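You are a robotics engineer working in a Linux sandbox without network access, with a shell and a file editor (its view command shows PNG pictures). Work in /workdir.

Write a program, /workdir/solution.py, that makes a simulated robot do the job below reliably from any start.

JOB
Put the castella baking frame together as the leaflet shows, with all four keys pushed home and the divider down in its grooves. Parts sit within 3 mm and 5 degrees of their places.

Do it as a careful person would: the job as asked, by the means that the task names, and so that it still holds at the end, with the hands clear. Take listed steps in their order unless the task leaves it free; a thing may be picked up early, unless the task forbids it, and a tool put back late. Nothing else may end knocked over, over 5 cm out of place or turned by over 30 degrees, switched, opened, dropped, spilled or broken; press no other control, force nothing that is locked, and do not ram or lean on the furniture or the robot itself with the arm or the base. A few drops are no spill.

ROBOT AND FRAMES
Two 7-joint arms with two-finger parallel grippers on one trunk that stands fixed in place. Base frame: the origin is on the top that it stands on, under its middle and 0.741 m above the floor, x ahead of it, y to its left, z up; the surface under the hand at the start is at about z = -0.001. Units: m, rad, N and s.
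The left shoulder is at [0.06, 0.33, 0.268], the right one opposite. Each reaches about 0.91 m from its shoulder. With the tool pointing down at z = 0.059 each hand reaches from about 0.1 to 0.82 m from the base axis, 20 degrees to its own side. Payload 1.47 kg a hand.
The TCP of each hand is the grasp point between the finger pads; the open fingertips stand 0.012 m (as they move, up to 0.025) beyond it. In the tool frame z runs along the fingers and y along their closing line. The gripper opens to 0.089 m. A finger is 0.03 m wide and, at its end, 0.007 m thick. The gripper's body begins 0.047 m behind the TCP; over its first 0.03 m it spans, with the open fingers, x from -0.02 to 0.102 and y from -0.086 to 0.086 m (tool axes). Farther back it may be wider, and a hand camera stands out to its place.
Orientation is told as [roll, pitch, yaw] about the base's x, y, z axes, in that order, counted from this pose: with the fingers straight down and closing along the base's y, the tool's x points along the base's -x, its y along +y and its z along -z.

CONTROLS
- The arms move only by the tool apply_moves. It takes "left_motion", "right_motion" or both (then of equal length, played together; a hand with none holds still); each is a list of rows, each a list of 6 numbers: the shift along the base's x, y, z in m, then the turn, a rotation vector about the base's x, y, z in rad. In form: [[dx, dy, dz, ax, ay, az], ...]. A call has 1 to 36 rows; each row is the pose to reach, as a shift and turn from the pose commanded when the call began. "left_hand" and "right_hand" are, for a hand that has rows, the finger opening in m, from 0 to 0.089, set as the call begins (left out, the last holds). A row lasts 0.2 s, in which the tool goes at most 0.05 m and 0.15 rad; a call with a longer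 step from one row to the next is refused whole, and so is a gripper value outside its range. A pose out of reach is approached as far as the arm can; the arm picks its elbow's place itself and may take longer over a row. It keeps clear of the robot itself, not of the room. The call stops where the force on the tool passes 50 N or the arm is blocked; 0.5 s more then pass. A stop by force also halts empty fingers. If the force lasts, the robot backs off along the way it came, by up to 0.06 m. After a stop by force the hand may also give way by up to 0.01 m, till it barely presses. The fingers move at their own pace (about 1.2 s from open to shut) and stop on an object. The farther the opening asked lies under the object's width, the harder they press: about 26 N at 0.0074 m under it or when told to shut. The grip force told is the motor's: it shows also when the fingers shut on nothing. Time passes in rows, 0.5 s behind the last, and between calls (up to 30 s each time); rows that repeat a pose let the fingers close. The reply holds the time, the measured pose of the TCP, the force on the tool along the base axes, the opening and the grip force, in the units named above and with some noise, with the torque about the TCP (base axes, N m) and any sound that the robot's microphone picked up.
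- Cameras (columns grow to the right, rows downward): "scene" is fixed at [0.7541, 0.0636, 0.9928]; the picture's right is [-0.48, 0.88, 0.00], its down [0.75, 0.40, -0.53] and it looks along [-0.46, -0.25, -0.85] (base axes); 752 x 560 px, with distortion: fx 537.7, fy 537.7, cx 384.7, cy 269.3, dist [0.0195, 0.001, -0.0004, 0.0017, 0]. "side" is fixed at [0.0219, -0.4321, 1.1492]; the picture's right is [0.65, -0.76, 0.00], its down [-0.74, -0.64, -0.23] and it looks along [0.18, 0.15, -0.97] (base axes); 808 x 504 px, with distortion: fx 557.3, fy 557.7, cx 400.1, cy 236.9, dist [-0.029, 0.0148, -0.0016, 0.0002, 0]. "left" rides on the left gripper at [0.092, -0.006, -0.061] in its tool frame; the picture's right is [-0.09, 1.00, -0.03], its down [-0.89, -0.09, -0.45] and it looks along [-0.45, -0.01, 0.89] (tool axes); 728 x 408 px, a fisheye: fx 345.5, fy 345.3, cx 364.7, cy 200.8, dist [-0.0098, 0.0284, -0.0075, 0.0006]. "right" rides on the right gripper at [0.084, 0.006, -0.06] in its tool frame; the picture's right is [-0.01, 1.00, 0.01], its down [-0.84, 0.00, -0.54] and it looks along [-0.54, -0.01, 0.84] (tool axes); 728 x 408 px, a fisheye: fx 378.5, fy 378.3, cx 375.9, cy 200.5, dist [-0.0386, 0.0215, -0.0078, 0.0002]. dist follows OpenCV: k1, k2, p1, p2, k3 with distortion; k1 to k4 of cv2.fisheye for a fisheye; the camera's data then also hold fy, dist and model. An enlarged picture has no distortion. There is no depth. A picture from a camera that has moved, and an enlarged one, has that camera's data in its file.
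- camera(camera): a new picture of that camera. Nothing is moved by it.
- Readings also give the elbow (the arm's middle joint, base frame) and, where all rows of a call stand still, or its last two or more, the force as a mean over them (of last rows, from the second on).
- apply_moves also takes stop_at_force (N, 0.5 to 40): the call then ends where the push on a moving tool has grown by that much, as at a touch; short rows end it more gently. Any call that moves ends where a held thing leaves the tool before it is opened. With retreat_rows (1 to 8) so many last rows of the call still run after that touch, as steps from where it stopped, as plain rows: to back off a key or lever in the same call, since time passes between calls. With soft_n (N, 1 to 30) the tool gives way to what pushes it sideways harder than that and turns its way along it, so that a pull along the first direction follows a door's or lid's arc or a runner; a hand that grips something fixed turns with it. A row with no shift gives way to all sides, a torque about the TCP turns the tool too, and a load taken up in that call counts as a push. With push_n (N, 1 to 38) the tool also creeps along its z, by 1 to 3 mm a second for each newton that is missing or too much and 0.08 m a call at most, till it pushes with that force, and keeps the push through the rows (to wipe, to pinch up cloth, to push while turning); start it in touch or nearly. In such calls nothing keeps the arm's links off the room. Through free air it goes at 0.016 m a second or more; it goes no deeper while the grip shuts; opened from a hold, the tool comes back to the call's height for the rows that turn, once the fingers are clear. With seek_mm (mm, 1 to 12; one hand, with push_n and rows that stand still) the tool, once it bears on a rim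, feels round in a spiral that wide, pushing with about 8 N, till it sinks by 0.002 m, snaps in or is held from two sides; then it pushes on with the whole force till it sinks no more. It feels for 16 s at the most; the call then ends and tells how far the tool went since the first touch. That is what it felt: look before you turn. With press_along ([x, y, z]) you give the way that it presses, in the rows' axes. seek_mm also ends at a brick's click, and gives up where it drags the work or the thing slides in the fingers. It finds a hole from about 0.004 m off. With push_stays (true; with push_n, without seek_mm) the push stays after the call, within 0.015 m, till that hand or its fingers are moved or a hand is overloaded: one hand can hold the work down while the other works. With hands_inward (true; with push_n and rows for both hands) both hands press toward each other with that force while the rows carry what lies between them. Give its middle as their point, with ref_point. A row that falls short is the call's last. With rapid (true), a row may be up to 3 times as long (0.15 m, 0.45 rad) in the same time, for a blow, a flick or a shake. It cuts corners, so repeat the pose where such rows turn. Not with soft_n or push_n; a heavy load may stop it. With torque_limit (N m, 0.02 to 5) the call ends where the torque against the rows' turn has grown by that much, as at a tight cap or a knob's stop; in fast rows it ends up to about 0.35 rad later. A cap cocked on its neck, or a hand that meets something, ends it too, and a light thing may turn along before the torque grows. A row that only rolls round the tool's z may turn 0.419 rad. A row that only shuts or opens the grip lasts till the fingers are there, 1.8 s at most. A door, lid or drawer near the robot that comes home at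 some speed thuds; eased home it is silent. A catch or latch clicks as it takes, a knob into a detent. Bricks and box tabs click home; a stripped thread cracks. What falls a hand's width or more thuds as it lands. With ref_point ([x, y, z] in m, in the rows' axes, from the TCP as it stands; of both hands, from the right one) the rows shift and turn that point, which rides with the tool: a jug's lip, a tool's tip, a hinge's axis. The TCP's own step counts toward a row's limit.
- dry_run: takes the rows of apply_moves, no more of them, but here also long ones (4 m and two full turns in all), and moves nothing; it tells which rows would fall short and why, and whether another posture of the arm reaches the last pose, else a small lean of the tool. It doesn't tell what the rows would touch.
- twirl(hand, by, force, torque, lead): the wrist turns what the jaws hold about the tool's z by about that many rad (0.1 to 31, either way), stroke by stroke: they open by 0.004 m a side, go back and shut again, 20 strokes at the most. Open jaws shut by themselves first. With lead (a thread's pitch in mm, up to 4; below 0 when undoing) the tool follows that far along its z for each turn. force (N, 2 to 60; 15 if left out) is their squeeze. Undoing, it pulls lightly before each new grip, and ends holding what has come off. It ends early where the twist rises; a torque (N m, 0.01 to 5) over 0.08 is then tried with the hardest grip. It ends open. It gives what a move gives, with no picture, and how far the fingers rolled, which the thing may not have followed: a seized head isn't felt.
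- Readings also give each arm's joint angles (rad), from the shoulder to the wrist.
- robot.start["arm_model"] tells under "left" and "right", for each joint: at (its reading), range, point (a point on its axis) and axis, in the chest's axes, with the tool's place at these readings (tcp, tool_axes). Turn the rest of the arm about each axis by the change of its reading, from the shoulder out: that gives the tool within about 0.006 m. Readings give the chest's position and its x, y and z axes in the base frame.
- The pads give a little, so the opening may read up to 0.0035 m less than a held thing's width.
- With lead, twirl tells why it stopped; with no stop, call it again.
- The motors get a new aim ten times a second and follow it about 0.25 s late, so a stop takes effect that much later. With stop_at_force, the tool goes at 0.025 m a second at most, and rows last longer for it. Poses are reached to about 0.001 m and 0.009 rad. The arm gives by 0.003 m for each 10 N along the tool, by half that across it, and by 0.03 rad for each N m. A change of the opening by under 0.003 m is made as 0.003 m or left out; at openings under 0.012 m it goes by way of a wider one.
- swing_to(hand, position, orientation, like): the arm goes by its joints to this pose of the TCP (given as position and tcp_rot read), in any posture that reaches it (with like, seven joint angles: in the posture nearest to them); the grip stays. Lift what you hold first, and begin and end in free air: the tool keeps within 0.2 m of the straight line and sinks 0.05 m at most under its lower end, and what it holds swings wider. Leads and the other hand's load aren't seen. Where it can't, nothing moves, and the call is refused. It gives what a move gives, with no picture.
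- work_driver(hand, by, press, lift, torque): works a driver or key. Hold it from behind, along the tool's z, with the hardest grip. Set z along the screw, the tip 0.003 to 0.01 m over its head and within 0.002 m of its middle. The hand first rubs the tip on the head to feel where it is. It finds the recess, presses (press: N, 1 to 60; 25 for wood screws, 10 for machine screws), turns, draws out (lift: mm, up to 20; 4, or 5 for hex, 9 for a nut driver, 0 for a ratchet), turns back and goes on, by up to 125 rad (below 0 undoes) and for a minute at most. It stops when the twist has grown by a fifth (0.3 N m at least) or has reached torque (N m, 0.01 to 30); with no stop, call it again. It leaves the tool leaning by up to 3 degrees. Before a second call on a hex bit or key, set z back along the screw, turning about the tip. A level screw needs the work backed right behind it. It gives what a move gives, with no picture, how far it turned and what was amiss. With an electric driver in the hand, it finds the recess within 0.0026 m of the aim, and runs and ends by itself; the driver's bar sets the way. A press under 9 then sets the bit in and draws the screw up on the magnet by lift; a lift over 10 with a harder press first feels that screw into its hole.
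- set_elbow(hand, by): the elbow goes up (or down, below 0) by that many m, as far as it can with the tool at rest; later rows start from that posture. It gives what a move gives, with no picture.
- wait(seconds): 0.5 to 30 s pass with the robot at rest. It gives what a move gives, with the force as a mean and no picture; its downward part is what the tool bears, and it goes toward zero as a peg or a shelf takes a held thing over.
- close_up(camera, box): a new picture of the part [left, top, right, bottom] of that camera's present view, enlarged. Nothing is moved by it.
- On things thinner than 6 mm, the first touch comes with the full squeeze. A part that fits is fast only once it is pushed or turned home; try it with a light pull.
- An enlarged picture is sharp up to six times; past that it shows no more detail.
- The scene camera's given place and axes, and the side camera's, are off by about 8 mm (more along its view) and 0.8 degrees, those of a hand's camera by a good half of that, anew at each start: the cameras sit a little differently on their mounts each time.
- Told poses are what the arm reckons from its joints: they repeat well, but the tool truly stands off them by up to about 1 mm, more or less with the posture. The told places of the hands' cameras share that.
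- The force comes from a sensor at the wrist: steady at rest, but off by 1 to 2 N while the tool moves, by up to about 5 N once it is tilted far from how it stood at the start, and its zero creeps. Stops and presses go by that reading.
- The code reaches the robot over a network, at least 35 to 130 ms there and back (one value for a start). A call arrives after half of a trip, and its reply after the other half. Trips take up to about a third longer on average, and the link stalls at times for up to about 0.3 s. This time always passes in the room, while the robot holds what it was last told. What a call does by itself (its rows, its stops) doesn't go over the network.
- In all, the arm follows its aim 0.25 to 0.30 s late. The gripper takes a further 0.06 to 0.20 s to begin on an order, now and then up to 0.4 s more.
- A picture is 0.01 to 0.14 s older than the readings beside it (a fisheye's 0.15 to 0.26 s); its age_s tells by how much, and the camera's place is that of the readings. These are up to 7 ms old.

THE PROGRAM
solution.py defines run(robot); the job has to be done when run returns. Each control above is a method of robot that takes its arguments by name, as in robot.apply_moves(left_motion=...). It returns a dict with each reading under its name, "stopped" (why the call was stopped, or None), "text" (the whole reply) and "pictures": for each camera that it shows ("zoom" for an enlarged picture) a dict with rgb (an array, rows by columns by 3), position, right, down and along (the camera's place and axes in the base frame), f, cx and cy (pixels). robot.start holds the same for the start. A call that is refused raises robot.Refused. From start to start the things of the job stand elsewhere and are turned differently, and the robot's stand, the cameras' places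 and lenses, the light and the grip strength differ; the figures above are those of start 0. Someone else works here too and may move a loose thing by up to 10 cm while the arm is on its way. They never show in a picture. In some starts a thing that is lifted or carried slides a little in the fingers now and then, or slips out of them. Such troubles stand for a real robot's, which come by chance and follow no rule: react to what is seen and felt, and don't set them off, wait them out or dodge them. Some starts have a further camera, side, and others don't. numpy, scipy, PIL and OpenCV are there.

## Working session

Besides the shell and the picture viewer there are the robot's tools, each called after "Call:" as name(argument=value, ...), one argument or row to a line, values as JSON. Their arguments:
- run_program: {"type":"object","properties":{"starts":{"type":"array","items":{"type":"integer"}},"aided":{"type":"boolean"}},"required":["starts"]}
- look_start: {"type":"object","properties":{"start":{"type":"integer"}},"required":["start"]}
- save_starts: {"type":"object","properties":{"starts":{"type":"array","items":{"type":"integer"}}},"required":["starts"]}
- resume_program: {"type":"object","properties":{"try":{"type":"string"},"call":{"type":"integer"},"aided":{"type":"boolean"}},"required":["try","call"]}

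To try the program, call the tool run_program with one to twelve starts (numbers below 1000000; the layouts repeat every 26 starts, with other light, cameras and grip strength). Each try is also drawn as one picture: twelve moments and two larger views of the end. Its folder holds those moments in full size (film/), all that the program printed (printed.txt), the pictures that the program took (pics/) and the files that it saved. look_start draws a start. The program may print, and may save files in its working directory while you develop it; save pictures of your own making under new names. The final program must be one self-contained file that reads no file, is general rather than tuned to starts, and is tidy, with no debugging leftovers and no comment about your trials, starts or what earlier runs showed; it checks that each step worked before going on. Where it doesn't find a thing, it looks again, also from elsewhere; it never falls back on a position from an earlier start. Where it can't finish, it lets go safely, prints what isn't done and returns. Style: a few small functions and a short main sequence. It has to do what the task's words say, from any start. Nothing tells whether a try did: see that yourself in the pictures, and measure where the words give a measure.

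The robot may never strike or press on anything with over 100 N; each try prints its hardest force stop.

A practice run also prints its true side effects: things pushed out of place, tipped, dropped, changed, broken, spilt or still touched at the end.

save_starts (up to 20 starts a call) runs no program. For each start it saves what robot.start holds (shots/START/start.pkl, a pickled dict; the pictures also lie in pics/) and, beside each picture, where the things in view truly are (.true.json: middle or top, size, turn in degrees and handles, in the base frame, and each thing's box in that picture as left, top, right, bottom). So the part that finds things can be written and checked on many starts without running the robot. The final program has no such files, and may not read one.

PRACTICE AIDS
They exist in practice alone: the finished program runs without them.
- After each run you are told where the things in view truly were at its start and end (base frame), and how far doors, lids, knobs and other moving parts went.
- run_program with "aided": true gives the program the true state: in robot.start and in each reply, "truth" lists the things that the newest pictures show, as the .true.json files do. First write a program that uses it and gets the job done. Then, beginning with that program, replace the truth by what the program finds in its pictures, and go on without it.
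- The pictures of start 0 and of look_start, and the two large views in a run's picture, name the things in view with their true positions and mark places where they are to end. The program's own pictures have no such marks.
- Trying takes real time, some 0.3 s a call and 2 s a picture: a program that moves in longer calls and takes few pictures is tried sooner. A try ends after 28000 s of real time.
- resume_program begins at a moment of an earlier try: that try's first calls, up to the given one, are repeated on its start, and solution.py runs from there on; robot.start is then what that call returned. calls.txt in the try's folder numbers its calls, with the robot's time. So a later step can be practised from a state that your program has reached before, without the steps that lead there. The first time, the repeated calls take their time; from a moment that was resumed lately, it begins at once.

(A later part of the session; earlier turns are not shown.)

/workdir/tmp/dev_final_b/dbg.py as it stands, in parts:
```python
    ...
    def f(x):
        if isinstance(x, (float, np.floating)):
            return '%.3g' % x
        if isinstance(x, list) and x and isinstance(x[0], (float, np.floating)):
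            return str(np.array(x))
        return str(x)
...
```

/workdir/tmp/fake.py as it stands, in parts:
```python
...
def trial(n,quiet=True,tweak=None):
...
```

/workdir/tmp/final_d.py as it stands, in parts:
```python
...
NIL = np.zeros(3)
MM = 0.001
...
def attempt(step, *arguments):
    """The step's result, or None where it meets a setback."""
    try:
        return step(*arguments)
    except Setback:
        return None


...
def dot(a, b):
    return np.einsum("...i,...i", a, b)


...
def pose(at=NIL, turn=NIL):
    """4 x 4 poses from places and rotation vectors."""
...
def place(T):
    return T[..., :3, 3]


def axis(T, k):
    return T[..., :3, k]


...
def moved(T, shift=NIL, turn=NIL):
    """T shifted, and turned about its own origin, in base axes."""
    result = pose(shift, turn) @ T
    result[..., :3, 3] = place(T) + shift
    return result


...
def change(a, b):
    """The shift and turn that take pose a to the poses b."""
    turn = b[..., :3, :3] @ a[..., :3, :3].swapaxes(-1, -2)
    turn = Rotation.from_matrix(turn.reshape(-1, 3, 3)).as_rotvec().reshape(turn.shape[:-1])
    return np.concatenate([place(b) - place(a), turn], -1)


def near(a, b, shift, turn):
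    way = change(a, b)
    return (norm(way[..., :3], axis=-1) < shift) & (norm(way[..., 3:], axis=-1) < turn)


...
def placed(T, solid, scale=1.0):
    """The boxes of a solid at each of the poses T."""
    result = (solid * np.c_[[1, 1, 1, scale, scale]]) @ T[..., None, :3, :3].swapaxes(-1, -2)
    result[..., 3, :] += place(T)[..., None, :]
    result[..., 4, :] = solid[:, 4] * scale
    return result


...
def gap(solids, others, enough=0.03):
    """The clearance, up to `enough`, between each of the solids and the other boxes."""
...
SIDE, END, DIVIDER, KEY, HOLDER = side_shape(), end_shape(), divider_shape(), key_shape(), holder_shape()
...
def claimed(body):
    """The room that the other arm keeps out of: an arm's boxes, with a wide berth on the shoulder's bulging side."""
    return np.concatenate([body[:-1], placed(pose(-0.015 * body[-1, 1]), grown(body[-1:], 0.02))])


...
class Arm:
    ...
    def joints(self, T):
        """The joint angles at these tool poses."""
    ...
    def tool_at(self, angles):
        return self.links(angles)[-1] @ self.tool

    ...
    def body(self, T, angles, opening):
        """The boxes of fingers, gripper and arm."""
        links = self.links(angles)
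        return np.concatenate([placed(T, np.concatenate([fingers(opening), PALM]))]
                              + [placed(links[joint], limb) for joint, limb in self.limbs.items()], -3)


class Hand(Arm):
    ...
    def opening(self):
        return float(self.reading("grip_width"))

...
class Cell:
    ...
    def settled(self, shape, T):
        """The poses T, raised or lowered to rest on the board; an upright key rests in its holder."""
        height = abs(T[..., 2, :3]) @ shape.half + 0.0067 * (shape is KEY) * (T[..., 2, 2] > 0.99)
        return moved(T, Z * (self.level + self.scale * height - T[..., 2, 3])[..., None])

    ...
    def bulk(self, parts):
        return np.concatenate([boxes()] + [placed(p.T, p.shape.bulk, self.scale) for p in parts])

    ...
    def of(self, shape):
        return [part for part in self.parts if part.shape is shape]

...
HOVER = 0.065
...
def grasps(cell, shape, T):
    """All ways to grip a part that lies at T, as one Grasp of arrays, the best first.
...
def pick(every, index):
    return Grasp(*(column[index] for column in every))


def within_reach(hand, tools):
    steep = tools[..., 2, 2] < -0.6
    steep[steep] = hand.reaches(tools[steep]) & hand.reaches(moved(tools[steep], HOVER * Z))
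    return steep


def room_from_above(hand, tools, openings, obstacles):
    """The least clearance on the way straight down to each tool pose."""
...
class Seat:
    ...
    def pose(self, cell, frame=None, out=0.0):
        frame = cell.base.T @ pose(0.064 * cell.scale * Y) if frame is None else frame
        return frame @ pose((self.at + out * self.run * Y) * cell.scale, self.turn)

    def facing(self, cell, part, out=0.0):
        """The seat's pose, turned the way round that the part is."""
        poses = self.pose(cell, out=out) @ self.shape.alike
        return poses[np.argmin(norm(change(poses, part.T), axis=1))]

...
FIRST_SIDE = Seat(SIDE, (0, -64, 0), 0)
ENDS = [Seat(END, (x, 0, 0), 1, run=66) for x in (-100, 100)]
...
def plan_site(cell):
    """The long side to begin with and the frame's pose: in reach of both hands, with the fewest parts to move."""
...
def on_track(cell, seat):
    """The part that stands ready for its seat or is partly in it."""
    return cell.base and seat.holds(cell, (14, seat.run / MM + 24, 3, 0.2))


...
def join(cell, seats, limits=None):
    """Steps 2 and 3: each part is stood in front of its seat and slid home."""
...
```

```bash
cd /workdir && cat dev/p5_handling.py
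```

```text
from p4_vision import *


# ---------------------------------------------------------------- gripping and carrying

HOVER = 0.065
PAD = np.hstack(choices(np.arange(-14, 15, 2), 0, np.arange(-29, 0, 2))) * MM      # spots on a pad, from its tip
Grasp = collections.namedtuple("Grasp", "approach hold width opening cost")


def grasps(cell, shape, T):
    """All ways to grip a part that lies at T, as one Grasp of arrays, the best first.

    approach is the open tool's pose in the part's frame, hold the part's pose in the shut tool's
    frame. They differ where the tool leans out to reach a plank, which then tips to the fingers.
    """
    middle, half = shape.bulk[0, 3:] * cell.scale
    up, found = np.argmax(abs(T[2, :3])), []
    for across in (k for k in range(3) if k != up and half[k] < 0.04):
        y, z, width = np.eye(3)[across], -np.eye(3)[up] * np.sign(T[2, up]), 2 * half[across]
        extent = np.clip(half[3 - up - across] + (-0.014 if up == 2 else 0.005), 0, 0.09)
        offsets = np.linspace(-extent, extent, 1 + 2 * int(np.ceil(extent / (0.01 if shape is KEY else 0.023))))
        rolls = (0, 0.18, -0.18, 0.32, -0.32, 0.46, -0.46, 0.64, -0.64) if up == 2 and shape is not KEY else (0,)
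        offset, pitch, share, roll, spare, flip = choices(offsets, (0, 0.3, -0.3, 0.55, -0.55, 0.8, -0.8),
                                                          (0.95, 0.72, 0.5), rolls, (0.018, 0.011, 0.006), (0, np.pi))
        depth = share * half[2] if up == 2 else share * (2 * half[up] - 1.4 * MM) - 0.015 * np.sin(abs(pitch))
        grip = (framed(middle - z * half[up], np.cross(y, z), y, z) @ pose(offset * X + depth * Z, pitch * Y)
                @ pose(-fingertip(width) * Z, flip * Z))
        opening = np.minimum(width + spare + 0.09 * abs(roll), WIDEST)
        touched = (abs(apply(grip, PAD + fingertip(width) * Z) - middle) < half).all(2).sum(1, keepdims=True)
        cost = (abs(offset) * 14 + abs(pitch) * 1.5 + abs(roll) * 8 + (1 - share) * 2.5 + 0.008 / spare + 60 * width
                + np.where(touched > 9, 30 / (touched + 1), np.inf))
        found.append((pose(-0.004 * abs(roll) * z, roll * np.cross(y, z)) @ grip, inv(grip),
                      np.full(len(grip), width), opening[:, 0], cost[:, 0]))
    every = Grasp(*map(np.concatenate, zip(*found)))
    every.cost[:] += cell.rng.exponential(cell.unrest, len(every.cost))
    return pick(every, np.argsort(every.cost)[:np.isfinite(every.cost).sum()])


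def pick(every, index):
    return Grasp(*(column[index] for column in every))


def within_reach(hand, tools):
    steep = tools[..., 2, 2] < -0.6
    steep[steep] = hand.reaches(tools[steep]) & hand.reaches(moved(tools[steep], HOVER * Z))
    return steep


def room_from_above(hand, tools, openings, obstacles):
    """The least clearance on the way straight down to each tool pose."""
    room = np.zeros(len(tools))
    for opening in np.unique(openings):
        ways = moved(tools[openings == opening, None], Z * np.c_[[0, 0.3, 0.6, 1]] * HOVER)
        room[openings == opening] = hand.room(ways, opening, obstacles).min(1)
    return room


def free_grasps(hand, shape, T, obstacles):
    """The hand's grasps, square to the faces, that are in reach and free on a part at T."""
    every = grasps(hand.cell, shape, T)
    every = pick(every, near(every.approach @ every.hold, np.eye(4), MM, 0.01))
    every = pick(every, within_reach(hand, T @ every.approach))
    obstacles = np.concatenate([obstacles, hand.other.parked, placed(T, shape.bulk, hand.cell.scale)])
    return pick(every, room_from_above(hand, T @ every.approach, every.opening, obstacles) > MM)


def plan_carry(cell, part, start, goals):
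    """A hand, a grasp and one of the goals such that the part can be taken from `start` and put there."""
    every = grasps(cell, part.shape, start)
    takes, puts = start @ every.approach, goals[:, None] @ inv(every.hold)
    others, plans = cell.bulk(p for p in cell.parts if p is not part), []
    for hand in cell.hands:
        obstacles = np.concatenate([others, hand.other.parked])
        usable = np.flatnonzero(within_reach(hand, takes))
        pairs = np.argwhere(within_reach(hand, puts[:, usable]).T)
        for first in range(0, len(pairs), 120):
            k, goal = usable[pairs[first:first + 120, 0]], pairs[first:first + 120, 1]
            room = room_from_above(hand, takes[k], every.opening[k],
                                   np.concatenate([obstacles, placed(start, part.shape.bulk, cell.scale)]))
            room = np.minimum(room, room_from_above(hand, puts[goal, k], every.opening[k], obstacles))
            cost = every.cost[k] + 0.003 / room.clip(1e-6, 0.01) + (1 + puts[goal, k, 2, 2])
            best = np.argmin(cost)
            if room[best] > 0.8 * MM:
                plans.append((cost[best], hand, pick(every, k[best]), goals[goal[best]]))
                break
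    return min(plans, key=lambda plan: plan[0])[1:] if plans else None


def backed_off(approach):
    """Tool poses on the way out of a grasp, along the tool."""
    return approach[..., None, :, :] @ pose(-Z * HOVER * np.c_[[0, 0.5, 1]])


def meeting_place(cell, part, giver, give, receive):
    """A pose of the part, low over a free stretch of the board, at which the hands can hold it in these two grasps."""
    level = Rotation.align_vectors([-Z], [axis(give.approach + receive.approach, 2)])[0].as_rotvec()
    x, y, z, turn = choices(np.arange(-0.36, 0.37, 0.06), (-0.06, 0, 0.06), (0.07, 0.11, 0.16, 0.22),
                            np.arange(0, 6.2, np.pi / 8))
    spots = cell.board @ pose(x * X + y * Y + z * Z, turn * Z) @ pose(turn=level)
    ways = {giver: backed_off(give.approach), giver.other: backed_off(receive.approach)}
    others = cell.bulk(p for p in cell.parts if p is not part)
    for hand, way in ways.items():
        spots = spots[hand.reaches(spots[:, None] @ way, -0.1).all(1)]
        spots = spots[hand.room(spots[:, None] @ way, WIDEST, others).min(1) > 0.015]
    obstacles = np.concatenate([others, cell.furniture, cell.ground])
    spots = spots[gap(placed(spots, part.shape.bulk, cell.scale), obstacles) > 0.025]
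    below = gap(placed(cell.settled(part.shape, spots), part.shape.bulk, cell.scale), others, 0.1)
    for spot in spots[np.argsort(spots[:, 2, 3] - below)][:60]:
        a, b = (hand.body(spot @ way, hand.joints(spot @ way), 0.04) for hand, way in ways.items())
        if min(gap(a[:, -3:], b[0], 0.04).min(), gap(b[:, -3:], a[0], 0.04).min()) >= 0.04:
            return spot
    return None


def plan_hand_over(cell, part, start, goals):
    """A hand, its grasp to take the part up, the other's grasp to put it at a goal, where they meet, and the goal."""
    def grippers(every):
        return np.array([np.concatenate([*placed(backed_off(approach), np.concatenate([fingers(opening), PALM])),
                                         placed(approach, fingers(width))])
                         for approach, _, width, opening, _ in zip(*every)])

    others, pairs = cell.bulk(p for p in cell.parts if p is not part), []
    for giver in cell.hands:
        gives = pick(free_grasps(giver, part.shape, start, others), slice(80))
        for goal in goals[:4 if len(gives.cost) else 0]:
            receives = pick(free_grasps(giver.other, part.shape, goal, others), slice(80))
            receiving = grippers(receives)
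            for k, giving in enumerate(grippers(gives) if len(receiving) else ()):
                room = gap(receiving, giving, 0.02)
                for j in np.flatnonzero(room > 0.003):
                    cost = gives.cost[k] + receives.cost[j] + 0.01 / room[j]
                    pairs.append((cost, giver, pick(gives, k), pick(receives, j), goal))
    pairs.sort(key=lambda pair: pair[0])
    top_up = [pair for pair in pairs if pair[-1][2, 2] > -0.5]
    top_down = [pair for pair in pairs if pair[-1][2, 2] <= -0.5]
    for _, giver, give, receive, goal in top_up[:30] + top_down[:30]:
        if (spot := meeting_place(cell, part, giver, give, receive)) is not None:
            return giver, give, receive, spot, goal
    return None


def take(hand, part, grasp, back=Z):
    """Looks at the part from close by, moves in around it and grips it."""
    if abs(hand.opening - grasp.opening) > 0.002:
        hand.set_opening(grasp.opening)
    hand.travel(moved(part.T @ grasp.approach, HOVER * back))
    planned = part.T
    look(hand, [part])
    if not near(planned, part.T, 0.008, 0.2):
        raise Setback(f"the {part.shape.name} has been moved")
    tool = part.T @ grasp.approach
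    hand.glide(moved(tool, 0.04 * back), pause=1)
    if hand.glide(tool, stop_at_force=6) or not near(hand.T, tool, 0.003, 0.05):
        raise Setback(f"the fingers met something beside the {part.shape.name}")
    hand.set_opening(0)
    note("grip", part.shape.name, hand.opening, grasp.width, hand.reading("ft_force"))
    if not -0.004 < hand.opening - grasp.width < 0.002:
        hand.set_opening(grasp.opening)
        raise Setback(f"the fingers did not close on the {part.shape.name}")
    hand.load, hand.hold, hand.width, hand.loose_width = part, grasp.hold, hand.opening, grasp.opening


def take_up(part, hand, grasp, goal):
    note("lift", part.shape.name, hand.name, grasp.cost, grasp.opening, place(grasp.approach), axis(grasp.approach, 2))
    hand.other.park()
    take(hand, part, grasp)
    part.resting = False
    hand.check_load()
    return hand, goal


def withdraw(hand):
    """Draws the fingers straight up, clear of all the parts, or as far as the wall leaves room for the elbow."""
    way = line(hand.aim, moved(hand.aim, Z * max(hand.cell.level + 0.14 - hand.aim[2, 3], 0.02)), 0.01)[:1:-1]
    hand.glide(way[hand.wall_room(hand.joints(way)).clip(max=0).argmax()], 0.015)


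def release(hand):
    hand.load = None
    hand.set_opening(hand.loose_width)


def remoteness(cell, spots):
    """How far the poses are outside the range in which the nearer arm works at ease."""
    span = np.min([norm((place(spots) - hand.shoulder)[..., :2], axis=-1) for hand in cell.hands], 0)
    return (abs(span - 0.44) - 0.16).clip(0)


def free_spots(cell, part, close_to, enough=0.03):
    """Poses in which the part could be left on the board, clear of the frame's site, the best first."""
    x, y, turn = choices(np.arange(-0.42, 0.42, 0.015), np.arange(-0.15, 0.151, 0.015), np.arange(0, 6.2, np.pi / 12))
    stance = moved(plumb(part.T), -place(part.T))
    spots = cell.settled(part.shape, cell.board @ pose(x * X + y * Y, turn * Z) @ stance)
    spots = spots[cell.on_board(apply(spots, np.c_[[0.7, -0.7]] * part.shape.bulk[0, 4] * cell.scale), 0.012).all(1)]
    solids = placed(spots, part.shape.bulk, cell.scale)
    others = np.concatenate([cell.bulk(p for p in cell.parts if p is not part), cell.furniture, TRUNK])
    room = np.minimum(gap(solids, cell.site, enough) + 0.012, gap(solids, others, enough))
    cost = norm(change(spots, close_to) * [1, 1, 1, 0, 0, 0.05], axis=1) - 10 * room + 3 * remoteness(cell, spots)
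    return spots[room > 0.012][np.argsort(cost[room > 0.012])]


def stop_over(cell, part, goals, planner):
    """Moves the part to a place, if there is one, from which the planner can get it to one of the goals."""
    for spot in free_spots(cell, part, goals[0], 0.06)[:1000:23]:
        if (plan := plan_carry(cell, part, part.T, spot[None])) and planner(cell, part, spot, goals):
            set_down(*take_up(part, *plan))
            break


def hand_over(part, giver, give, receive, spot, goal):
    """One hand takes up the part and passes it to the other, which can so hold upright what had fallen over."""
    note("hand over", place(spot), place(receive.approach), axis(receive.approach, 2))
    take_up(part, giver, give, spot)
    giver.travel(spot @ inv(giver.hold))
    look(giver, [])
    take(giver.other, part, receive, -axis(part.T @ receive.approach, 2))
    release(giver)
    giver.glide(backed_off(giver.aim)[-1], 0.015)
    giver.park()
    return giver.other, goal


def pressing_poses(cell, part):
    """Tool poses that have the shut fingertips on top of the part, those at its middle first."""
    middle, half = part.shape.bulk[0, 3:] * cell.scale
    offsets = np.hstack(choices(*[(0, 0.6, -0.6)] * 3)) * half
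    points = apply(part.T, middle + offsets[np.argsort(norm(offsets, axis=1))])
    sky, rays = points[0] + Z, unit(points - points[0] - Z)
    tops = moved(cell.board, sky + rays * first_hit(sky, rays, cell.bulk([part]))[:, None] - place(cell.board))
    turn, lean = choices(np.arange(16) * np.pi / 8, (0, 0.01, -0.01, 0.25, -0.25, 0.45, -0.45, 0.6, -0.6))
    stances = pose(turn=turn * Z) @ pose(turn=lean * Y) @ pose(fingertip(0) * Z - 0.012 * np.sign(lean) * X) @ DOWN
    return (tops[:, None] @ stances).reshape(-1, 4, 4)


def plan_drag(cell, part):
    """A hand, its pose on top of a fallen part, and a shift that leaves more room to grip the part."""
    others = np.concatenate([cell.bulk(p for p in cell.parts if p is not part), cell.furniture, TRUNK])
    lengths = np.c_[np.arange(0, 0.21, 0.01)]
    shifts = lengths[..., None] * axis(pose(turn=np.c_[np.arange(64)] * np.pi / 32 * Z), 0)
    spots, grasp = moved(part.T, shifts), pick(grasps(cell, part.shape, part.T), slice(2))
    room = gap(placed(spots, part.shape.bulk, cell.scale), others)
    aboard = cell.on_board(place(spots), 0.03)
    passable = (room > min(room[0, 0], 0) - 2 * MM) & (aboard | ~aboard[0])
    gripper = placed(spots[:, :, None] @ grasp.approach, np.concatenate([fingers(grasp.opening[0]), PALM]))
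    ease = gap(gripper, others, 0.015).max(2) - 0.3 * remoteness(cell, spots) - 0.05 * lengths
    better = (np.cumprod(passable, 0) > 0) & (ease > ease[0, 0] + 0.002)
    tools, order = pressing_poses(cell, part), np.argsort(-cell.rng.normal(ease, cell.unrest / 15)[better])
    for shift, hand in itertools.product(shifts[better][order[:30]], cell.hands):
        ways = moved(tools[:, None], np.array([NIL, shift, 0.03 * Z]))
        ways = ways[hand.reaches(ways, 0.05).all(1)][:300]
        for way in ways[hand.room(ways, 0, np.concatenate([others, hand.other.parked])).min(1) > 0.002][:1]:
            return hand, way[0], shift
    return None


def drag(part, hand, tool, shift):
    """Draws a fallen part along the board with the shut fingers pressed lightly on it."""
    note("drag", part.shape.name, hand.name, shift, axis(tool, 2))
    hand.other.park()
    hand.set_opening(0)
    hand.travel(moved(tool, 0.02 * Z))
    if hand.glide(moved(tool, -0.012 * Z), 0.003, stop_at_force=3):
        hand.glide(hand.aim, pause=4, push_n=8, press_along=[0, 0, -1])
        hand.glide(moved(hand.aim, shift), 0.003, push_n=8, press_along=[0, 0, -1], stop_at_force=12)
        part.T = moved(part.T, (place(hand.T) - place(tool)) * [1, 1, 0])
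    withdraw(hand)
    hand.aim = hand.T
    find_again(hand.cell, part)


def cramped(cell, part):
    """Whether the fingers could only just get around the part, or not at all."""
    others = grown(cell.bulk(p for p in cell.parts if p is not part), 0.003)
    return not any(len(free_grasps(hand, part.shape, part.T, others).cost) for hand in cell.hands)


def lift(cell, part, goals, drags=2):
    """Gets the part into a grip that suits one of the goals, if it can; returns the hand and that goal."""
    alike = (goals[:, None] @ part.shape.alike).reshape(-1, 4, 4)
    way_out = functools.cache(lambda: drags and abs(part.T[2, 2]) < 0.95 and plan_drag(cell, part))
    if not (part.fallen and cramped(cell, part) and way_out()):
        for planner, action in ((plan_carry, take_up), (plan_hand_over, hand_over)):
            plan = planner(cell, part, part.T, alike)
            if not plan and (action is hand_over if part.fallen else part.shape is not KEY):
                stop_over(cell, part, alike, planner)
                plan = planner(cell, part, part.T, alike)
            if plan:
                return action(part, *plan)
    if not way_out():
        return None
    drag(part, *way_out())
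    return lift(cell, part, goals, drags - 1)


def set_down(hand, goal):
    """Stands the hand's load on the board."""
    part = hand.load
    hand.travel(moved(goal, 0.03 * Z) @ inv(hand.hold))
    look(hand, [])
    hand.glide(moved(goal, 0.02 * Z) @ inv(hand.hold), 0.01, pause=1)
    hand.glide(goal @ inv(hand.hold), 0.002, stop_at_force=5)
    note("set down", change(goal, part.T) / MM)
    part.T, part.resting = goal, True
    release(hand)
    withdraw(hand)


def let_go(hand):
    """Leaves what the hand holds on a roomy place near by, and draws the hand up."""
    cell, part = hand.cell, hand.load
    if part and not part.resting and not hand.other.load:
        attempt(hand.other.park)
        spots = free_spots(cell, part, part.T, 0.09)
        spots = spots[cell.on_board(place(spots), 0.07) & within_reach(hand, spots @ inv(hand.hold))][:3000:7]
        for spot in spots[hand.present_room(moved(spots, 0.02 * Z) @ inv(hand.hold)) > 0.012][:1]:
            attempt(set_down, hand, spot)
        if hand.load:
            attempt(lambda: hand.glide(cell.settled(part.shape, part.T) @ inv(hand.hold), stop_at_force=3))
    if hand.load:
        release(hand)
    if hand.aim[2, 3] < cell.level + 0.135:
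        withdraw(hand)
```

```bash
cd /workdir && cat tmp/all.sh tmp/dry.py; wc -l tmp/fake.py; cat tmp/fake.py | head -150; cat dev/build.sh dev/dbg.py; cat tmp/ed.py
```

```text
export OMP_NUM_THREADS=1; P=${1:-tmp/fake.py}
python $P 0 2 4 6 8 10 12 14 16 18 20 22 24 > tmp/f1.txt 2>&1 & python $P 1 3 5 7 9 11 13 15 17 19 21 23 25 > tmp/f2.txt 2>&1; wait
cat tmp/f1.txt tmp/f2.txt | awk '!/ ok / || /False/' | cut -c1-260; echo ok: $(cat tmp/f1.txt tmp/f2.txt | grep -c ' ok ')
from rp import *
import re,collections
r=R(); r.start,out=pickle.load(open('runs/020_start19/dry.pkl','rb')); c=Cell(r); L,Rr=c.hands
print(out[0][-1])
nm=['pad','pad','back','back','kn','kn','kn2','kn2','palm','body','cam','plug','wrist','fore','upper','column']
res=collections.defaultdict(list)
for aim,rows,T,A,text in out:
    m=re.search(r'\(row (\d+): ([^;]*); short by ([\d.]+) m',text)
    if not m or 'other arm' not in m[2]: res[m[2] if m else 'none'].append(0); continue
    d=rows[int(m[1])-1,:3]; P=moved(aim,d-unit(d)*float(m[3]))
    a=L.body(P,L.joints(P),.089); b=np.r_[Rr.body(T,A,.089),Rr.column]
    G=np.array([gap(a[:,None],x[None],.2) for x in b]); j,i=np.unravel_index(G.argmin(),G.shape)
    res[tuple(sorted((nm[i],nm[j])))].append(int(G.min()/MM))
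for k,v in res.items(): print(k,sorted(v) if type(k) is tuple else len(v))
65 tmp/fake.py
"""kinematic stand-in: checks the planners only"""
import sys,pickle,time,subprocess,types,traceback; sys.path[:0]=['tmp']
import numpy as np
from lay import truth
src=subprocess.run("cat dev/p[0-9]_*.py dev/dbg.py | grep -v '^from p[0-9]_'",shell=True,capture_output=True,text=True).stdout
import os
fn=f'/tmp/sol_{os.getpid()}.py'; open(fn,'w').write(src)
S=types.ModuleType('S'); exec(compile(src,fn,'exec'),S.__dict__); globals().update({k:v for k,v in S.__dict__.items() if not k.startswith('__')})
class Fake:
    class Refused(Exception): pass
    def __init__(s,n):
        s.start=pickle.load(open(f'shots/{n}/start.pkl','rb')); s.r={k:v for k,v in s.start.items() if k!='pictures'}; s.r['stopped']=None; s.n=0
    def put(s,h,T):
        s.r[h.name+'_position']=place(T).tolist(); s.r[h.name+'_tcp_rot']=Rotation.from_matrix((T@DOWN)[:3,:3]).as_euler('xyz').tolist(); s.r[h.name+'_joint angles']=h.joints(T).tolist()
    def swing_to(s,hand,position,orientation,like):
        DBG['calls']+=1
        h=[h for h in DBG['cell'].hands if h.name==hand][0]
        s.put(h,pose(np.array(position),Rotation.from_euler('xyz',orientation).as_rotvec())@DOWN); return dict(s.r)
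    def wait(s,**k): return dict(s.r)
    def apply_moves(s,**k):
        DBG['calls']+=1; cell=DBG['cell']
        for h in cell.hands:
            if h.name+'_motion' in k:
                rows=np.array(k[h.name+'_motion']); d=np.diff(np.r_[np.zeros((1,6)),rows],axis=0)
                assert len(rows)<=36 and norm(d[:,:3],axis=1).max()<=.05 and norm(d[:,3:],axis=1).max()<=.15,'refused'
                T=moved(h.aim,rows[-1,:3],rows[-1,3:]); s.put(h,T)
                if not h.reaches(T,.25): print('   !! unreachable glide',h.name,h.joints(T))
                if h.name+'_hand' in k:
                    w=k[h.name+'_hand']
                    for p in cell.parts:
                        if p.shape is not HOLDER and (abs(apply(inv(p.T)@T,PAD+.024*Z)/cell.scale-p.shape.bulk[0,3])<p.shape.bulk[0,4]).all(1).any():
                            w=max(w,2*cell.scale*p.shape.bulk[0,4,abs(p.T[:3,:3].T@axis(T,1)).argmax()]-.002)
                    s.r[h.name+'_grip_width']=w
        return dict(s.r,stopped='touch' if k.get('stop_at_force')==3 else None)
def trial(n,quiet=True,tweak=None):
    DBG.update(calls=0,quiet=quiet); tr=truth(n%26) if n%26 not in(6,7) else pickle.load(open(__import__('glob').glob(f'runs/01[0-3]_start{n%26}/log.pkl')[-1],'rb'))[2]; count={}
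    def survey(cell):
        if cell.calibrated: return
        for h in cell.hands[::-1]: h.park()
        cell.scale=[max(t['size'])/.266 for t in tr if 'long' in t['name']][0]; b=[t for t in tr if 'board' in t['name']][0]; cell.level=b['foot_top_z'][1]
        B=pose([*b['centre'][:2],cell.level],Z*np.radians(b['yaw'])); S.find_board=lambda *a:(B,np.array(b['size'][:2])/2)
        cell.find_bench([cell.view(k,p) for k,p in cell.robot.start['pictures'].items()]); S.find_board=find_board
        cell.parts=[Part(SHAPES[t['name']],pose(t['centre'],Z*np.radians(t['yaw']+(0 if 'long' in t['name'] else 90))),'frame key'!=t['name']) for t in tr if t['name'] in SHAPES]
        for p in cell.parts:
            if p.resting: p.T=cell.settled(p.shape,p.T)
        assert len(cell.parts)==10,len(cell.parts)
        if tweak: tweak(cell)
        cell.calibrated=True
    def look(hand,parts,watched=None):
        count[watched]=count.get(watched,0)+1
    def carry_(*a): count['carry']=count.get('carry',0)+1; return set_down(*a)
    def hand_over_(*a): count['DOWN' if a[-1][2,2]<-.5 else 'up']=1; return hand_over(*a)
    S.hand_over=hand_over_
    S.survey,S.look,S.set_down=survey,look,carry_; S.find_again=lambda *a:count.update(drag=count.get("drag",0)+1)
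    t=time.time(); S.PATIENCE=3
    import io,contextlib; out=io.StringIO() if quiet else sys.stdout
    try:
        with contextlib.redirect_stdout(out): S._run(Fake(n))
        res=out.getvalue() if quiet else ''; res='ok' if res.replace('Setback: fell.\n','')=='The frame is together.\n' else ('RECOVERED ' if 'together' in res else '')+' | '.join(dict.fromkeys(res.splitlines()[:-1]))
    except Setback as e: res='SETBACK '+str(e)+' | '+' > '.join(f.name for f in traceback.extract_tb(e.__traceback__)[2:])
    except Exception: res=traceback.format_exc()[-900:]
    print(n,res,'calls',DBG['calls'],count,'cpu %.0f'%(time.time()-t),flush=True)
if __name__=='__main__':
    for a in sys.argv[1:]:
        if a!='-v': trial(int(a),'-v' not in sys.argv)
#!/bin/bash
# usage: build.sh [extra files]  -> solution.py
cd /workdir; cat dev/p[0-9]_*.py "$@" | grep -v '^from p[0-9]_' > solution.py


# ================= development only
import pickle, time, traceback
np.set_printoptions(precision=2, suppress=True, linewidth=200)
DBG = dict(calls=0, truth=[], log=[], t0=time.time(), looks=0, quiet=False)
SHAPES = {'long frame side': SIDE, 'short frame end': END, 'loaf divider': DIVIDER, 'frame key': KEY, 'key holder': HOLDER}


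def note(*a):
    def f(x):
        if isinstance(x, (float, np.floating)):
            return '%.3g' % x
        if isinstance(x, list) and x and isinstance(x[0], (float, np.floating)):
            return str(np.array(x))
        return str(x)
    if not DBG['quiet']:
        print('#%d' % DBG['calls'], *map(f, a), flush=True)


def true_error(part):
    c = [t for t in DBG['truth'] if SHAPES.get(t['name']) is part.shape and 'size' in t]
    if not c:
        return None
    t = min(c, key=lambda t: norm(t['centre'] - place(part.T)))
    yaw = np.degrees(np.arctan2(part.T[1, 0], part.T[0, 0])) - t['yaw'] - (0 if part.shape is SIDE else 90)
    return np.r_[(place(part.T) - t['centre']) / MM, (yaw + 90) % (360 if part.shape is KEY else 180) - 90, t['tilt']].round(1)


def state_of(cell):
    return dict(parts=[(p.shape.name, p.T.copy(), p.resting) for p in cell.parts], level=cell.level, scale=cell.scale,
                board=(cell.board, cell.board_half, cell.furniture), calibrated=cell.calibrated,
                base=cell.parts.index(cell.base) if cell.base in cell.parts else None,
                cams={n: (c.error, c.tint) for n, c in cell.cameras.items()},
                hands=[(cell.parts.index(h.load) if h.load in cell.parts else None, h.hold, h.aim, None, h.parked) for h in cell.hands],
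                reply={k: v for k, v in cell.reply.items() if k != 'pictures'})


def restore(cell, s):
    by = {x.name: x for x in SHAPES.values()}
    cell.parts = [Part(by[n], T, r) for n, T, r in s['parts']]
    cell.level, cell.scale, cell.calibrated = s['level'], s['scale'], s['calibrated']
    cell.board, cell.board_half, cell.furniture = s['board']
    cell.base = None if s['base'] is None else cell.parts[s['base']]
    for n, (e, t) in s['cams'].items():
        cell.cameras[n].error, cell.cameras[n].tint = e, t
    for h, (k, *rest) in zip(cell.hands, s['hands']):
        h.load = None if k is None else cell.parts[k]
        h.hold, h.aim, h.nest, h.parked = rest
    cell.reply = s['reply']


def record(cell, views, parts, before=None):
    note('look', views[0].camera.name, len(views), 'pic', len(DBG['log']), 'view', views[-1].error / MM)
    for p, T in zip(parts, before or [p.T for p in parts]):
        note('    ', p.shape.name, 'moved', (change(T, p.T) / MM).round(1), 'sup %.2f/%d' % support(cell, views, p), 'err', true_error(p))


class Spy:
    def __init__(self, robot):
        self.robot, self.start, self.Refused = robot, robot.start, robot.Refused

    def __getattr__(self, name):
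        def call(**arguments):
            DBG['calls'] += 1
            reply = getattr(self.robot, name)(**arguments)
            if reply.get('pictures'):
                DBG['truth'] = reply.get('truth', [])
                DBG['log'].append((DBG['calls'], reply['pictures'], DBG['truth'], state_of(DBG['cell'])))
            if reply.get('stopped'):
                note('STOP', name, reply['stopped'])
            for row in reply.get('text', '').splitlines():
                if 'sound' in row.lower() or 'heard' in row.lower():
                    note('SOUND', row)
            return reply
        return call


_cell_init, _run = Cell.__init__, run


def _init(self, robot):
    DBG['cell'] = self
    _cell_init(self, robot)


Cell.__init__ = _init


def run(robot):
    import io, contextlib
    out = io.StringIO()
    try:
        with contextlib.redirect_stdout(out):
            _run(Spy(robot))
    except Exception:
        out.write(traceback.format_exc()[-900:])
    open('notes.txt', 'w').write(out.getvalue())
    pickle.dump((robot.start, DBG['log']), open('log.pkl', 'wb'))
    print(*[row[:200] for row in out.getvalue().splitlines() if not row.startswith('#')][-14:], sep='\n')
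    print('calls', DBG['calls'], 'pictures', len(DBG['log']), 'real %.0f cpu %.0f' % (time.time() - DBG['t0'], time.process_time()))
import re
def sub(f,a,b,n=1):
    s=open(f).read(); assert s.count(a)>=1,(f,a); assert n==0 or s.count(a)==n,(f,a,s.count(a)); open(f,'w').write(s.replace(a,b))
def fn(f,name,text):
    """replace a top-level def/class, or a method given as Class.method"""
    L=open(f).read().split('\n'); i=0; ind=''
    for part in name.split('.'):
        if i: ind='    '
        i=next(k for k in range(i,len(L)) if re.match(rf'{ind}(def|class) {part}\b',L[k]))
    j=i+1
    while j<len(L) and (not L[j].strip() or L[j].startswith(ind+' ')): j+=1
    while not L[j-1].strip(): j-=1
    if not text:
        while j<len(L) and not L[j].strip(): j+=1
    open(f,'w').write('\n'.join(L[:i]+(text.strip('\n').split('\n') if text else [])+L[j:]).rstrip('\n')+'\n')
P1,P2,P3,P4,P5,P6=['dev/'+n for n in('p1_geometry.py','p2_views.py','p3_robot.py','p4_vision.py','p5_handling.py','p6_assembly.py')]
```

```bash
cd /workdir && cp -r dev tmp/dev_final_d && cat runs/057_start9132/calls.txt | sed -n 1,3p | cut -c1-200; cat > tmp/j.py <<'E'
import sys; sys.path[:0]=['tmp']
import fake
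from fake import *
class Done(BaseException): pass
def tweak(cell):
    def put(p,x,y,yaw): p.T=cell.settled(p.shape,pose([x,y,0],Z*np.radians(yaw+(0 if p.shape is SIDE else 90))))
    a,b=cell.of(SIDE); e,f=cell.of(END)
    print([place(p.T) for p in (a,b,e,f)])
    put(a,.482,.072,14); put(e,.564,.162,14); put(f,.351,.175,-165); cell.base=a
    seat=ENDS[0]; print('ready', on_track(cell,seat) is f)
    for dx in (-.02,-.01,-.005,0,.005,.01,.02):
      row=[]
      for dy in (-.02,-.01,-.005,0,.005,.01,.02):
        put(a,.482+dx,.072+dy,14); put(e,.564+dx,.162+dy,14); put(f,.351+dx,.175+dy,-165)
        r=[]
        for others in ([p for p in cell.parts if p is not f],[p for p in cell.parts if p not in (f,b)]):
            j=attempt(plan_joint,cell,seat,None,f.T,cell.bulk(others)); r.append('%s%.1f'%(j[1].name[0],j[0]) if j else '  -  ')
        row.append('/'.join(r))
      print(dx,*row)
    raise Done
try: trial(6,True,tweak)
except Done: pass
E
sed -i 's/^try: trial(6,True/try: trial(6,False/' tmp/j.py; OMP_NUM_THREADS=1 python tmp/j.py 2>&1 | tail -20
```

```text
1 2.3 s swing_to
2 4.5 s swing_to
3 6.9 s swing_to
[array([0.47, 0.32, 0.04]), array([0.14, 0.16, 0.04]), array([0.55, 0.23, 0.04]), array([0.33, 0.13, 0.04])]
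ready True
-0.02   -  /  -     -  /  -     -  /  -     -  /  -     -  /  -     -  /  -     -  /  -  
-0.01   -  /  -     -  /  -     -  /  -     -  /  -     -  /  -     -  /  -     -  /  -  
-0.005   -  /  -     -  /  -     -  /  -     -  /  -     -  /  -     -  /  -     -  /  -  
0   -  /  -     -  /  -     -  /  -     -  /  -     -  /  -     -  /  -     -  /  -  
0.005   -  /  -     -  /  -     -  /  -     -  /  -     -  /  -     -  /  -     -  /  -  
0.01   -  /  -     -  /  -     -  /  -     -  /  -     -  /  -     -  /  -     -  /  -  
0.02 r13.8/r13.8   -  /  -     -  /  -     -  /  -     -  /  -     -  /  -     -  /  -  
```

```bash
cd /workdir && cat > tmp/j.py <<'E'
import sys; sys.path[:0]=['tmp']
import fake
from fake import *
class Done(BaseException): pass
nm=['pad','pad','back','back','kn','kn','kn2','kn2','palm','body','cam','plug','wrist','fore','upper']
def tweak(cell):
    def put(p,x,y,yaw): p.T=cell.settled(p.shape,pose([x,y,0],Z*np.radians(yaw+(0 if p.shape is SIDE else 90))))
    a,b=cell.of(SIDE); e,f=cell.of(END)
    first,frame=plan_site(cell); print('site',place(FIRST_SIDE.pose(cell,frame))/MM,axis(frame,0))
    put(a,.482,.072,14); put(e,.564,.162,14); put(f,.351,.175,-165); cell.base=a
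    seat=ENDS[0]; print('ready', on_track(cell,seat) is f, change(seat.facing(cell,f,1),f.T)/MM)
    for yaw in 13,14,15,16:
     print(yaw)
     for dx in (-.005,0,.005,.01,.02):
      row=[]
      for dy in (-.02,-.01,-.005,0,.005):
        put(a,.482+dx,.072+dy,yaw); e.T=ENDS[1].pose(cell); f.T=seat.pose(cell,out=1)
        r=[]
        for others in ([p for p in cell.parts if p is not f],[p for p in cell.parts if p not in (f,b)]):
            j=attempt(plan_joint,cell,seat,None,f.T,cell.bulk(others)); r.append('%s%.1f'%(j[1].name[0],j[0]) if j else '  -  ')
        row.append('/'.join(r))
      print(dx,*row)
    raise Done
try: trial(6,False,tweak)
except Done: pass
E
OMP_NUM_THREADS=1 python tmp/j.py 2>&1 | tail -50
```

```text
#6 site 0.472 None [0.38 0.08 0.04] [-0.26  0.97  0.  ]
#6 site 0.641 None [0.32 0.07 0.04] [-0.26  0.97  0.  ]
#6 site 0.704 None [0.44 0.1  0.04] [-0.26  0.97  0.  ]
#6 site 1.07 None [0.26 0.05 0.04] [-0.26  0.97  0.  ]
#6 site 1.07 None [0.41 0.13 0.04] [-0.26  0.97  0.  ]
#6 site 1.42 50.3 [0.47 0.14 0.04] [-0.26  0.97  0.  ]
#6 site 1.44 95.4 [0.26 0.08 0.04] [0.97 0.26 0.  ]
#6 site 1.47 73.3 [0.38 0.16 0.04] [ 0.26 -0.97  0.  ]
#6 site 1.61 76.7 [0.32 0.14 0.04] [ 0.26 -0.97  0.  ]
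site [485.62  73.91  40.39] [0.97 0.26 0.  ]
ready True [-1.07 -0.1   0.    0.    0.   17.45]
13
-0.005   -  /  -     -  /  -     -  /  -     -  /  -     -  /  -  
0   -  /  -     -  /  -     -  /  -     -  /  -     -  /  -  
0.005   -  /  -     -  /  -     -  /  -     -  /  -     -  /  -  
0.01   -  /  -     -  /  -     -  /  -     -  /  -     -  /  -  
0.02   -  /  -     -  /  -     -  /  -     -  /  -     -  /  -  
14
-0.005   -  /  -     -  /  -     -  /  -     -  /  -     -  /  -  
0   -  /  -   r13.7/r13.7 r13.7/r13.7 r13.7/r13.7 r13.7/r13.7
0.005 r13.7/r13.7 r13.7/r13.7   -  /  -     -  /  -     -  /  -  
0.01   -  /  -     -  /  -     -  /  -     -  /  -     -  /  -  
0.02 r13.8/r13.8 r13.8/r13.8 r13.8/r13.8   -  /  -     -  /  -  
15
-0.005 r13.7/r13.7 r13.7/r13.7 r13.7/r13.7 r13.7/r13.7 r13.7/r13.7
0 r13.7/r13.7 r13.7/r13.7 r13.7/r13.7 r13.1/r13.1 r13.1/r13.1
0.005 r13.7/r13.7 r13.7/r13.7 r13.7/r13.7 r13.7/r13.7 r13.7/r13.7
0.01 r13.7/r13.7 r13.8/r13.8   -  /  -     -  /  -     -  /  -  
0.02 r13.8/r13.8 r13.8/r13.8 r13.8/r13.8 r13.8/r13.8 r13.8/r13.8
16
-0.005 r13.7/r13.7 r13.1/r13.1 r13.1/r13.1 r13.1/r13.1 r13.1/r13.1
0 r13.1/r13.1 r13.1/r13.1 r13.1/r13.1 r13.1/r13.1 r13.1/r13.1
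0.005 r13.1/r13.1 r13.1/r13.1 r13.7/r13.7 r13.7/r13.7 r13.7/r13.7
0.01 r13.1/r13.1 r13.1/r13.1 r13.7/r13.7 r13.7/r13.7 r13.7/r13.7
0.02 r12.5/r12.5 r12.5/r12.5 r12.5/r12.5 r13.8/r13.8 r13.8/r13.8
```

```bash
cd /workdir && diff -r dev tmp/dev_final_d && cmp solution.py tmp/final_d.py; cat > tmp/j2.py <<'E'
import sys; sys.path[:0]=['tmp']
import fake
from fake import *
class Done(BaseException): pass
nm=['pad','pad','back','back','kn','kn','kn2','kn2','palm','body','cam','plug','wrist','fore','upper']
def study_joint(cell, seat, start, others):
    base, goal = FIRST_SIDE.pose(cell), seat.pose(cell)
    stroke = axis(base, 1) * dot(axis(base, 1), place(goal) - place(start))
    stages, seated = np.array([stroke, NIL, stroke + HOVER * Z, HOVER * Z]), placed(goal, seat.shape.bulk, cell.scale)
    def usable(hand, shape, T, shifts, obstacles):
        every = grasps(cell, shape, T)
        square = near(every.approach @ every.hold, np.eye(4), MM, 0.01) & (every.opening > every.width + 0.012)
        every = pick(every, square)
        tools = moved((T @ every.approach)[:, None], shifts)
        kept = within_reach(hand, tools[:, :2]).all(1); n=[len(kept),kept.sum()]
        for k in range(len(shifts[:2])):
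            kept[kept] = room_from_above(hand, tools[kept, k], every.opening[kept], obstacles) > 0.003; n.append(kept.sum())
        angles = hand.joints(tools[kept]); print('  ',hand.name,shape.name,list(map(int,n)))
        swinging_in = angles[:, -1:] - np.c_[[0.12, 0.25]] * np.eye(7)[0]
        angles = np.concatenate([angles, swinging_in], 1)
        return pick(every, kept), hand.body(hand.tool_at(angles), angles, 0.04)
    for worker in cell.hands:
        pushes, pushing = usable(worker, seat.shape, start, stages, others)
        stays, staying = usable(worker.other, SIDE, base, NIL[None], np.concatenate([others, seated]))
        if not len(pushing) or not len(staying): continue
        G=np.array([gap(pushing, claimed(s[0]), 0.04) for s in staying])
        M=G.min(2)
        for i in np.argsort(-M.ravel())[:40:8]:
            k,j=np.unravel_index(i,M.shape); st=G[k,j].argmin()
            D=np.array([gap(pushing[j,st][:,None],x[None],.2) for x in claimed(staying[k,0])]); a,b=np.unravel_index(D.argmin(),D.shape)
            print('   worker',worker.name,'gaps',G[k,j]/MM,nm[b],'vs',nm[a],'stay',place(stays.approach[k])/MM,axis(stays.approach[k],2),'push',place(pushes.approach[j])/MM,axis(pushes.approach[j],2))
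def tweak(cell):
    def put(p,x,y,yaw): p.T=cell.settled(p.shape,pose([x,y,0],Z*np.radians(yaw+(0 if p.shape is SIDE else 90))))
    a,b=cell.of(SIDE); e,f=cell.of(END); cell.base=a; seat=ENDS[0]
    for yaw in 12,15:
        print(yaw); put(a,.482,.072,yaw); e.T=ENDS[1].pose(cell); f.T=seat.pose(cell,out=1)
        study_joint(cell,seat,f.T,cell.bulk(p for p in cell.parts if p is not f))
    raise Done
try: trial(6,False,tweak)
except Done: pass
E
OMP_NUM_THREADS=1 python tmp/j2.py 2>&1 | tail -50
```

```text
12
   left short end [210, 202, 53, 25]
   right long side [378, 242, 132]
   worker left gaps [-29.5   10.26 -31.54  19.48  34.12  40.  ] wrist vs fore stay [-9.43  0.   39.01] [-0.52  0.   -0.85] push [-7.39  0.   25.65] [ 0.3   0.   -0.96]
   worker left gaps [-29.83  26.73 -31.88  24.17  33.72  40.  ] wrist vs fore stay [52.39  0.   33.79] [-0.3   0.   -0.96] push [-7.39  0.   25.65] [ 0.3   0.   -0.96]
   worker left gaps [-29.94  26.62 -31.98  24.06  33.6   40.  ] wrist vs fore stay [52.39  0.   25.65] [-0.3   0.   -0.96] push [-7.39  0.   25.65] [ 0.3   0.   -0.96]
   worker left gaps [-37.58  19.3  -38.8   16.7   25.4   40.  ] wrist vs fore stay [29.89  0.   33.79] [-0.3   0.   -0.96] push [-7.39  0.   25.65] [ 0.3   0.   -0.96]
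   worker left gaps [-42.68  -0.4  -39.23  13.97  24.89  40.  ] body vs cam stay [-31.93   0.    23.08] [-0.52  0.   -0.85] push [-7.39  0.   25.65] [ 0.3   0.   -0.96]
   right short end [210, 162, 101, 95]
   left long side [378, 366, 172]
   worker right gaps [40.   40.   40.   14.09 22.1  15.4 ] fore vs upper stay [58.07  0.   39.01] [-0.52  0.   -0.85] push [-33.88   0.    39.01] [ 0.52  0.   -0.85]
   worker right gaps [40.   40.   40.   24.04 33.16  2.84] kn2 vs plug stay [58.07  0.   31.22] [-0.52  0.   -0.85] push [ 2.88  0.   19.19] [ 0.72  0.   -0.7 ]
   worker right gaps [40.    5.77 34.82  2.86 -2.07 -2.7 ] kn vs cam stay [40.43  0.   35.11] [-0.72  0.   -0.7 ] push [-33.88   0.    39.01] [ 0.52  0.   -0.85]
   worker right gaps [40.   40.   35.8  30.6   8.06 -4.88] kn2 vs body stay [52.39  0.   33.79] [-0.3   0.   -0.96] push [-17.93   0.    35.11] [ 0.72  0.   -0.7 ]
   worker right gaps [40.   18.8  40.   -7.34  6.36 -8.82] kn2 vs plug stay [74.89  0.   41.58] [-0.3   0.   -0.96] push [ 7.74  0.   23.08] [ 0.52  0.   -0.85]
15
   left short end [210, 166, 53, 25]
   right long side [378, 222, 131]
   worker left gaps [-38.78  10.26 -40.61  17.06  25.75  40.  ] wrist vs fore stay [-9.43  0.   39.01] [-0.52  0.   -0.85] push [-7.39  0.   25.65] [ 0.3   0.   -0.96]
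   worker left gaps [-39.12  19.01 -40.95  16.69  25.34  40.  ] wrist vs fore stay [52.39  0.   41.58] [-0.3   0.   -0.96] push [-7.39  0.   25.65] [ 0.3   0.   -0.96]
   worker left gaps [-39.31  18.81 -41.14  16.49  25.11  40.  ] wrist vs fore stay [52.39  0.   25.65] [-0.3   0.   -0.96] push [-7.39  0.   25.65] [ 0.3   0.   -0.96]
   worker left gaps [-45.99  12.2  -47.34   9.84  17.71  33.25] wrist vs fore stay [29.89  0.   33.79] [-0.3   0.   -0.96] push [-7.39  0.   25.65] [ 0.3   0.   -0.96]
   worker left gaps [-46.12  -0.39 -47.44   9.72  17.58  34.51] wrist vs fore stay [-31.93   0.    31.22] [-0.52  0.   -0.85] push [-7.39  0.   25.65] [ 0.3   0.   -0.96]
   right short end [210, 168, 107, 101]
   left long side [378, 366, 172]
   worker right gaps [40.   40.   40.   24.17 23.64 19.68] kn2 vs plug stay [58.07  0.   39.01] [-0.52  0.   -0.85] push [-33.88   0.    39.01] [ 0.52  0.   -0.85]
   worker right gaps [40.   40.   40.   35.83 34.59  7.55] kn2 vs plug stay [58.07  0.   31.22] [-0.52  0.   -0.85] push [ 2.88  0.   19.19] [ 0.72  0.   -0.7 ]
   worker right gaps [40.   40.   40.   31.52 24.83  1.93] kn2 vs plug stay [58.07  0.   39.01] [-0.52  0.   -0.85] push [ 2.88  0.   35.11] [ 0.72  0.   -0.7 ]
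   worker right gaps [40.   40.   40.   21.02 35.42  0.65] kn2 vs plug stay [58.07  0.   39.01] [-0.52  0.   -0.85] push [23.69  0.   27.33] [ 0.72  0.   -0.7 ]
   worker right gaps [40.   16.21 40.   -2.41 22.47 10.05] fore vs upper stay [58.07  0.   39.01] [-0.52  0.   -0.85] push [-28.2    0.    25.65] [ 0.3   0.   -0.96]
```

```bash
cd /workdir && grep -n "^def " dev/p4_vision.py && sed -n '/^def survey/,$p' dev/p4_vision.py
```

```text
14:def find_edges(cell, view, part, solid, reach):
47:def freedom(cell, part):
55:def fit(cell, views, parts, reaches, fixed=(), calibrate=False):
92:def matches(cell, views, part):
105:def support(cell, views, part):
112:def find_groove(cell, views, side):
124:def edge_field(view, blur):
133:def rating(cell, views, shape, at):
155:def evolve(poses, rate, shape, spread, rounds=6):
223:def distinct(cell, part):
228:def best_fit(cell, views, shape, poses, resting, reaches=(5, 4, 3, 2, 1), calibrate=False):
245:def find(cell, views, hull, shape, **fitting):
269:def overview(cell, count):
280:def inspect(cell, spot, count):
289:def calibrate(cell, views):
310:def recognise(cell, part):
319:def take_stock(cell, views):
339:def relocate(cell, views, part):
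354:def refit(cell, views, parts, fixed=()):
361:def measure_upright_key(cell, views, key):
375:def confirm(cell, views):
390:def survey(cell):
409:def find_again(cell, part):
422:def look(hand, parts, watched=False):
441:def watch(hand, spot):
457:def study(hand, parts):
def survey(cell):
    """Finds out where every part is."""
    views = overview(cell, 4 if cell.calibrated else 5)
    if cell.calibrated:
        confirm(cell, views)
        take_stock(cell, views)
    else:
        calibrate(cell, views)
    for part in cell.parts:
        flat = cell.settled(part.shape, plumb(part.T))
        if part.shape is KEY and part.T[2, 2] > 0.99:
            measure_upright_key(cell, views, part)
        elif near(part.T, flat, 1.5 * MM, 0.02):
            part.T = flat
        if part.shape is SIDE:
            find_groove(cell, views, part)
        part.resting = True


def find_again(cell, part):
    """Searches close pictures for a part that has been pushed about."""
    views = inspect(cell, place(part.T), 2)
    cell.parts.remove(part)
    found, score = find(cell, views, Hull(cell, views, 3), part.shape)
    note("again", part.shape.name, change(part.T, found.T) / MM, score, true_error(found))
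    cell.parts.append(part)
    if score < CERTAIN:
        raise Setback(f"a {part.shape.name} is not where it was")
    found.keep_top(part.T)
    part.T = found.T


def look(hand, parts, watched=False):
    """Measures these parts and the hand's load with its camera, and with the other hand's if that is watching."""
    cell, load = hand.cell, hand.load
    views = [cell.picture(owner.name) for owner in (hand, hand.other)[:1 + watched]]
    parts = [part for part in cell.parts if part is load or part in parts and support(cell, views, part)[1] > 40]
    before = [part.T for part in parts]  # debug
    refit(cell, views, parts, views[:1])
    record(cell, views, parts, before)
    screens = np.concatenate([cell.furniture, grown(views[0].screens, 0.006)])
    for part in parts if load else cell.parts:
        inside = apply(part.T, part.shape.inside * cell.scale)
        wood = sample(views[0].wood, views[0].project(inside[views[0].sees(inside, screens)])[0])
        least = CERTAIN - 0.1 * (part.shape is KEY and part.resting)
        if (support(cell, views, part)[0] < least) if part in parts else (1 - wood).sum() > 0.4 * len(inside):
            raise Setback(f"a {part.shape.name} is not where it was")
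    if load:
        hand.hold = inv(hand.T) @ load.T


def watch(hand, spot):
    """Has the other hand look at the spot under this one from the side; returns whether it can."""
    cell, watcher = hand.cell, hand.other
    tools = moved(hand.aim, Z * np.c_[[-0.09, -0.045, 0]])
    swept = np.concatenate(hand.body(tools, hand.joints(tools), 0.04))
    screens = np.concatenate([hand.standing(), cell.solid(part for part in cell.parts if part is not hand.load)])

    def dislike(angles, eyes):
        body = watcher.body(eyes @ inv(watcher.bracket), angles, watcher.opening)
        free = np.isinf(first_hit(spot, -axis(eyes, 2), screens)) & (gap(body, swept, 0.025) >= 0.025)
        sideways = abs(axis(eyes, 2) @ axis(hand.aim, 1))
        return np.where(free, 0.05 * norm(angles - watcher.angles, axis=1) - 4 * sideways, np.inf)

    return aim_camera(watcher, spot, 0.2, dislike)


def study(hand, parts):
    """Measures how the parts stand to each other, in one picture from above."""
    def dislike(angles, eyes):
        return 0.1 * norm(angles - hand.angles, axis=1) + np.arccos(-eyes[:, 2, 2].clip(-1, 1))

    hand.other.park()
    if not aim_camera(hand, np.mean([place(part.T) for part in parts], 0), 0.27, dislike):
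        raise Setback(f"the {hand.name} hand finds no place to look from")
    look(hand, parts)
```

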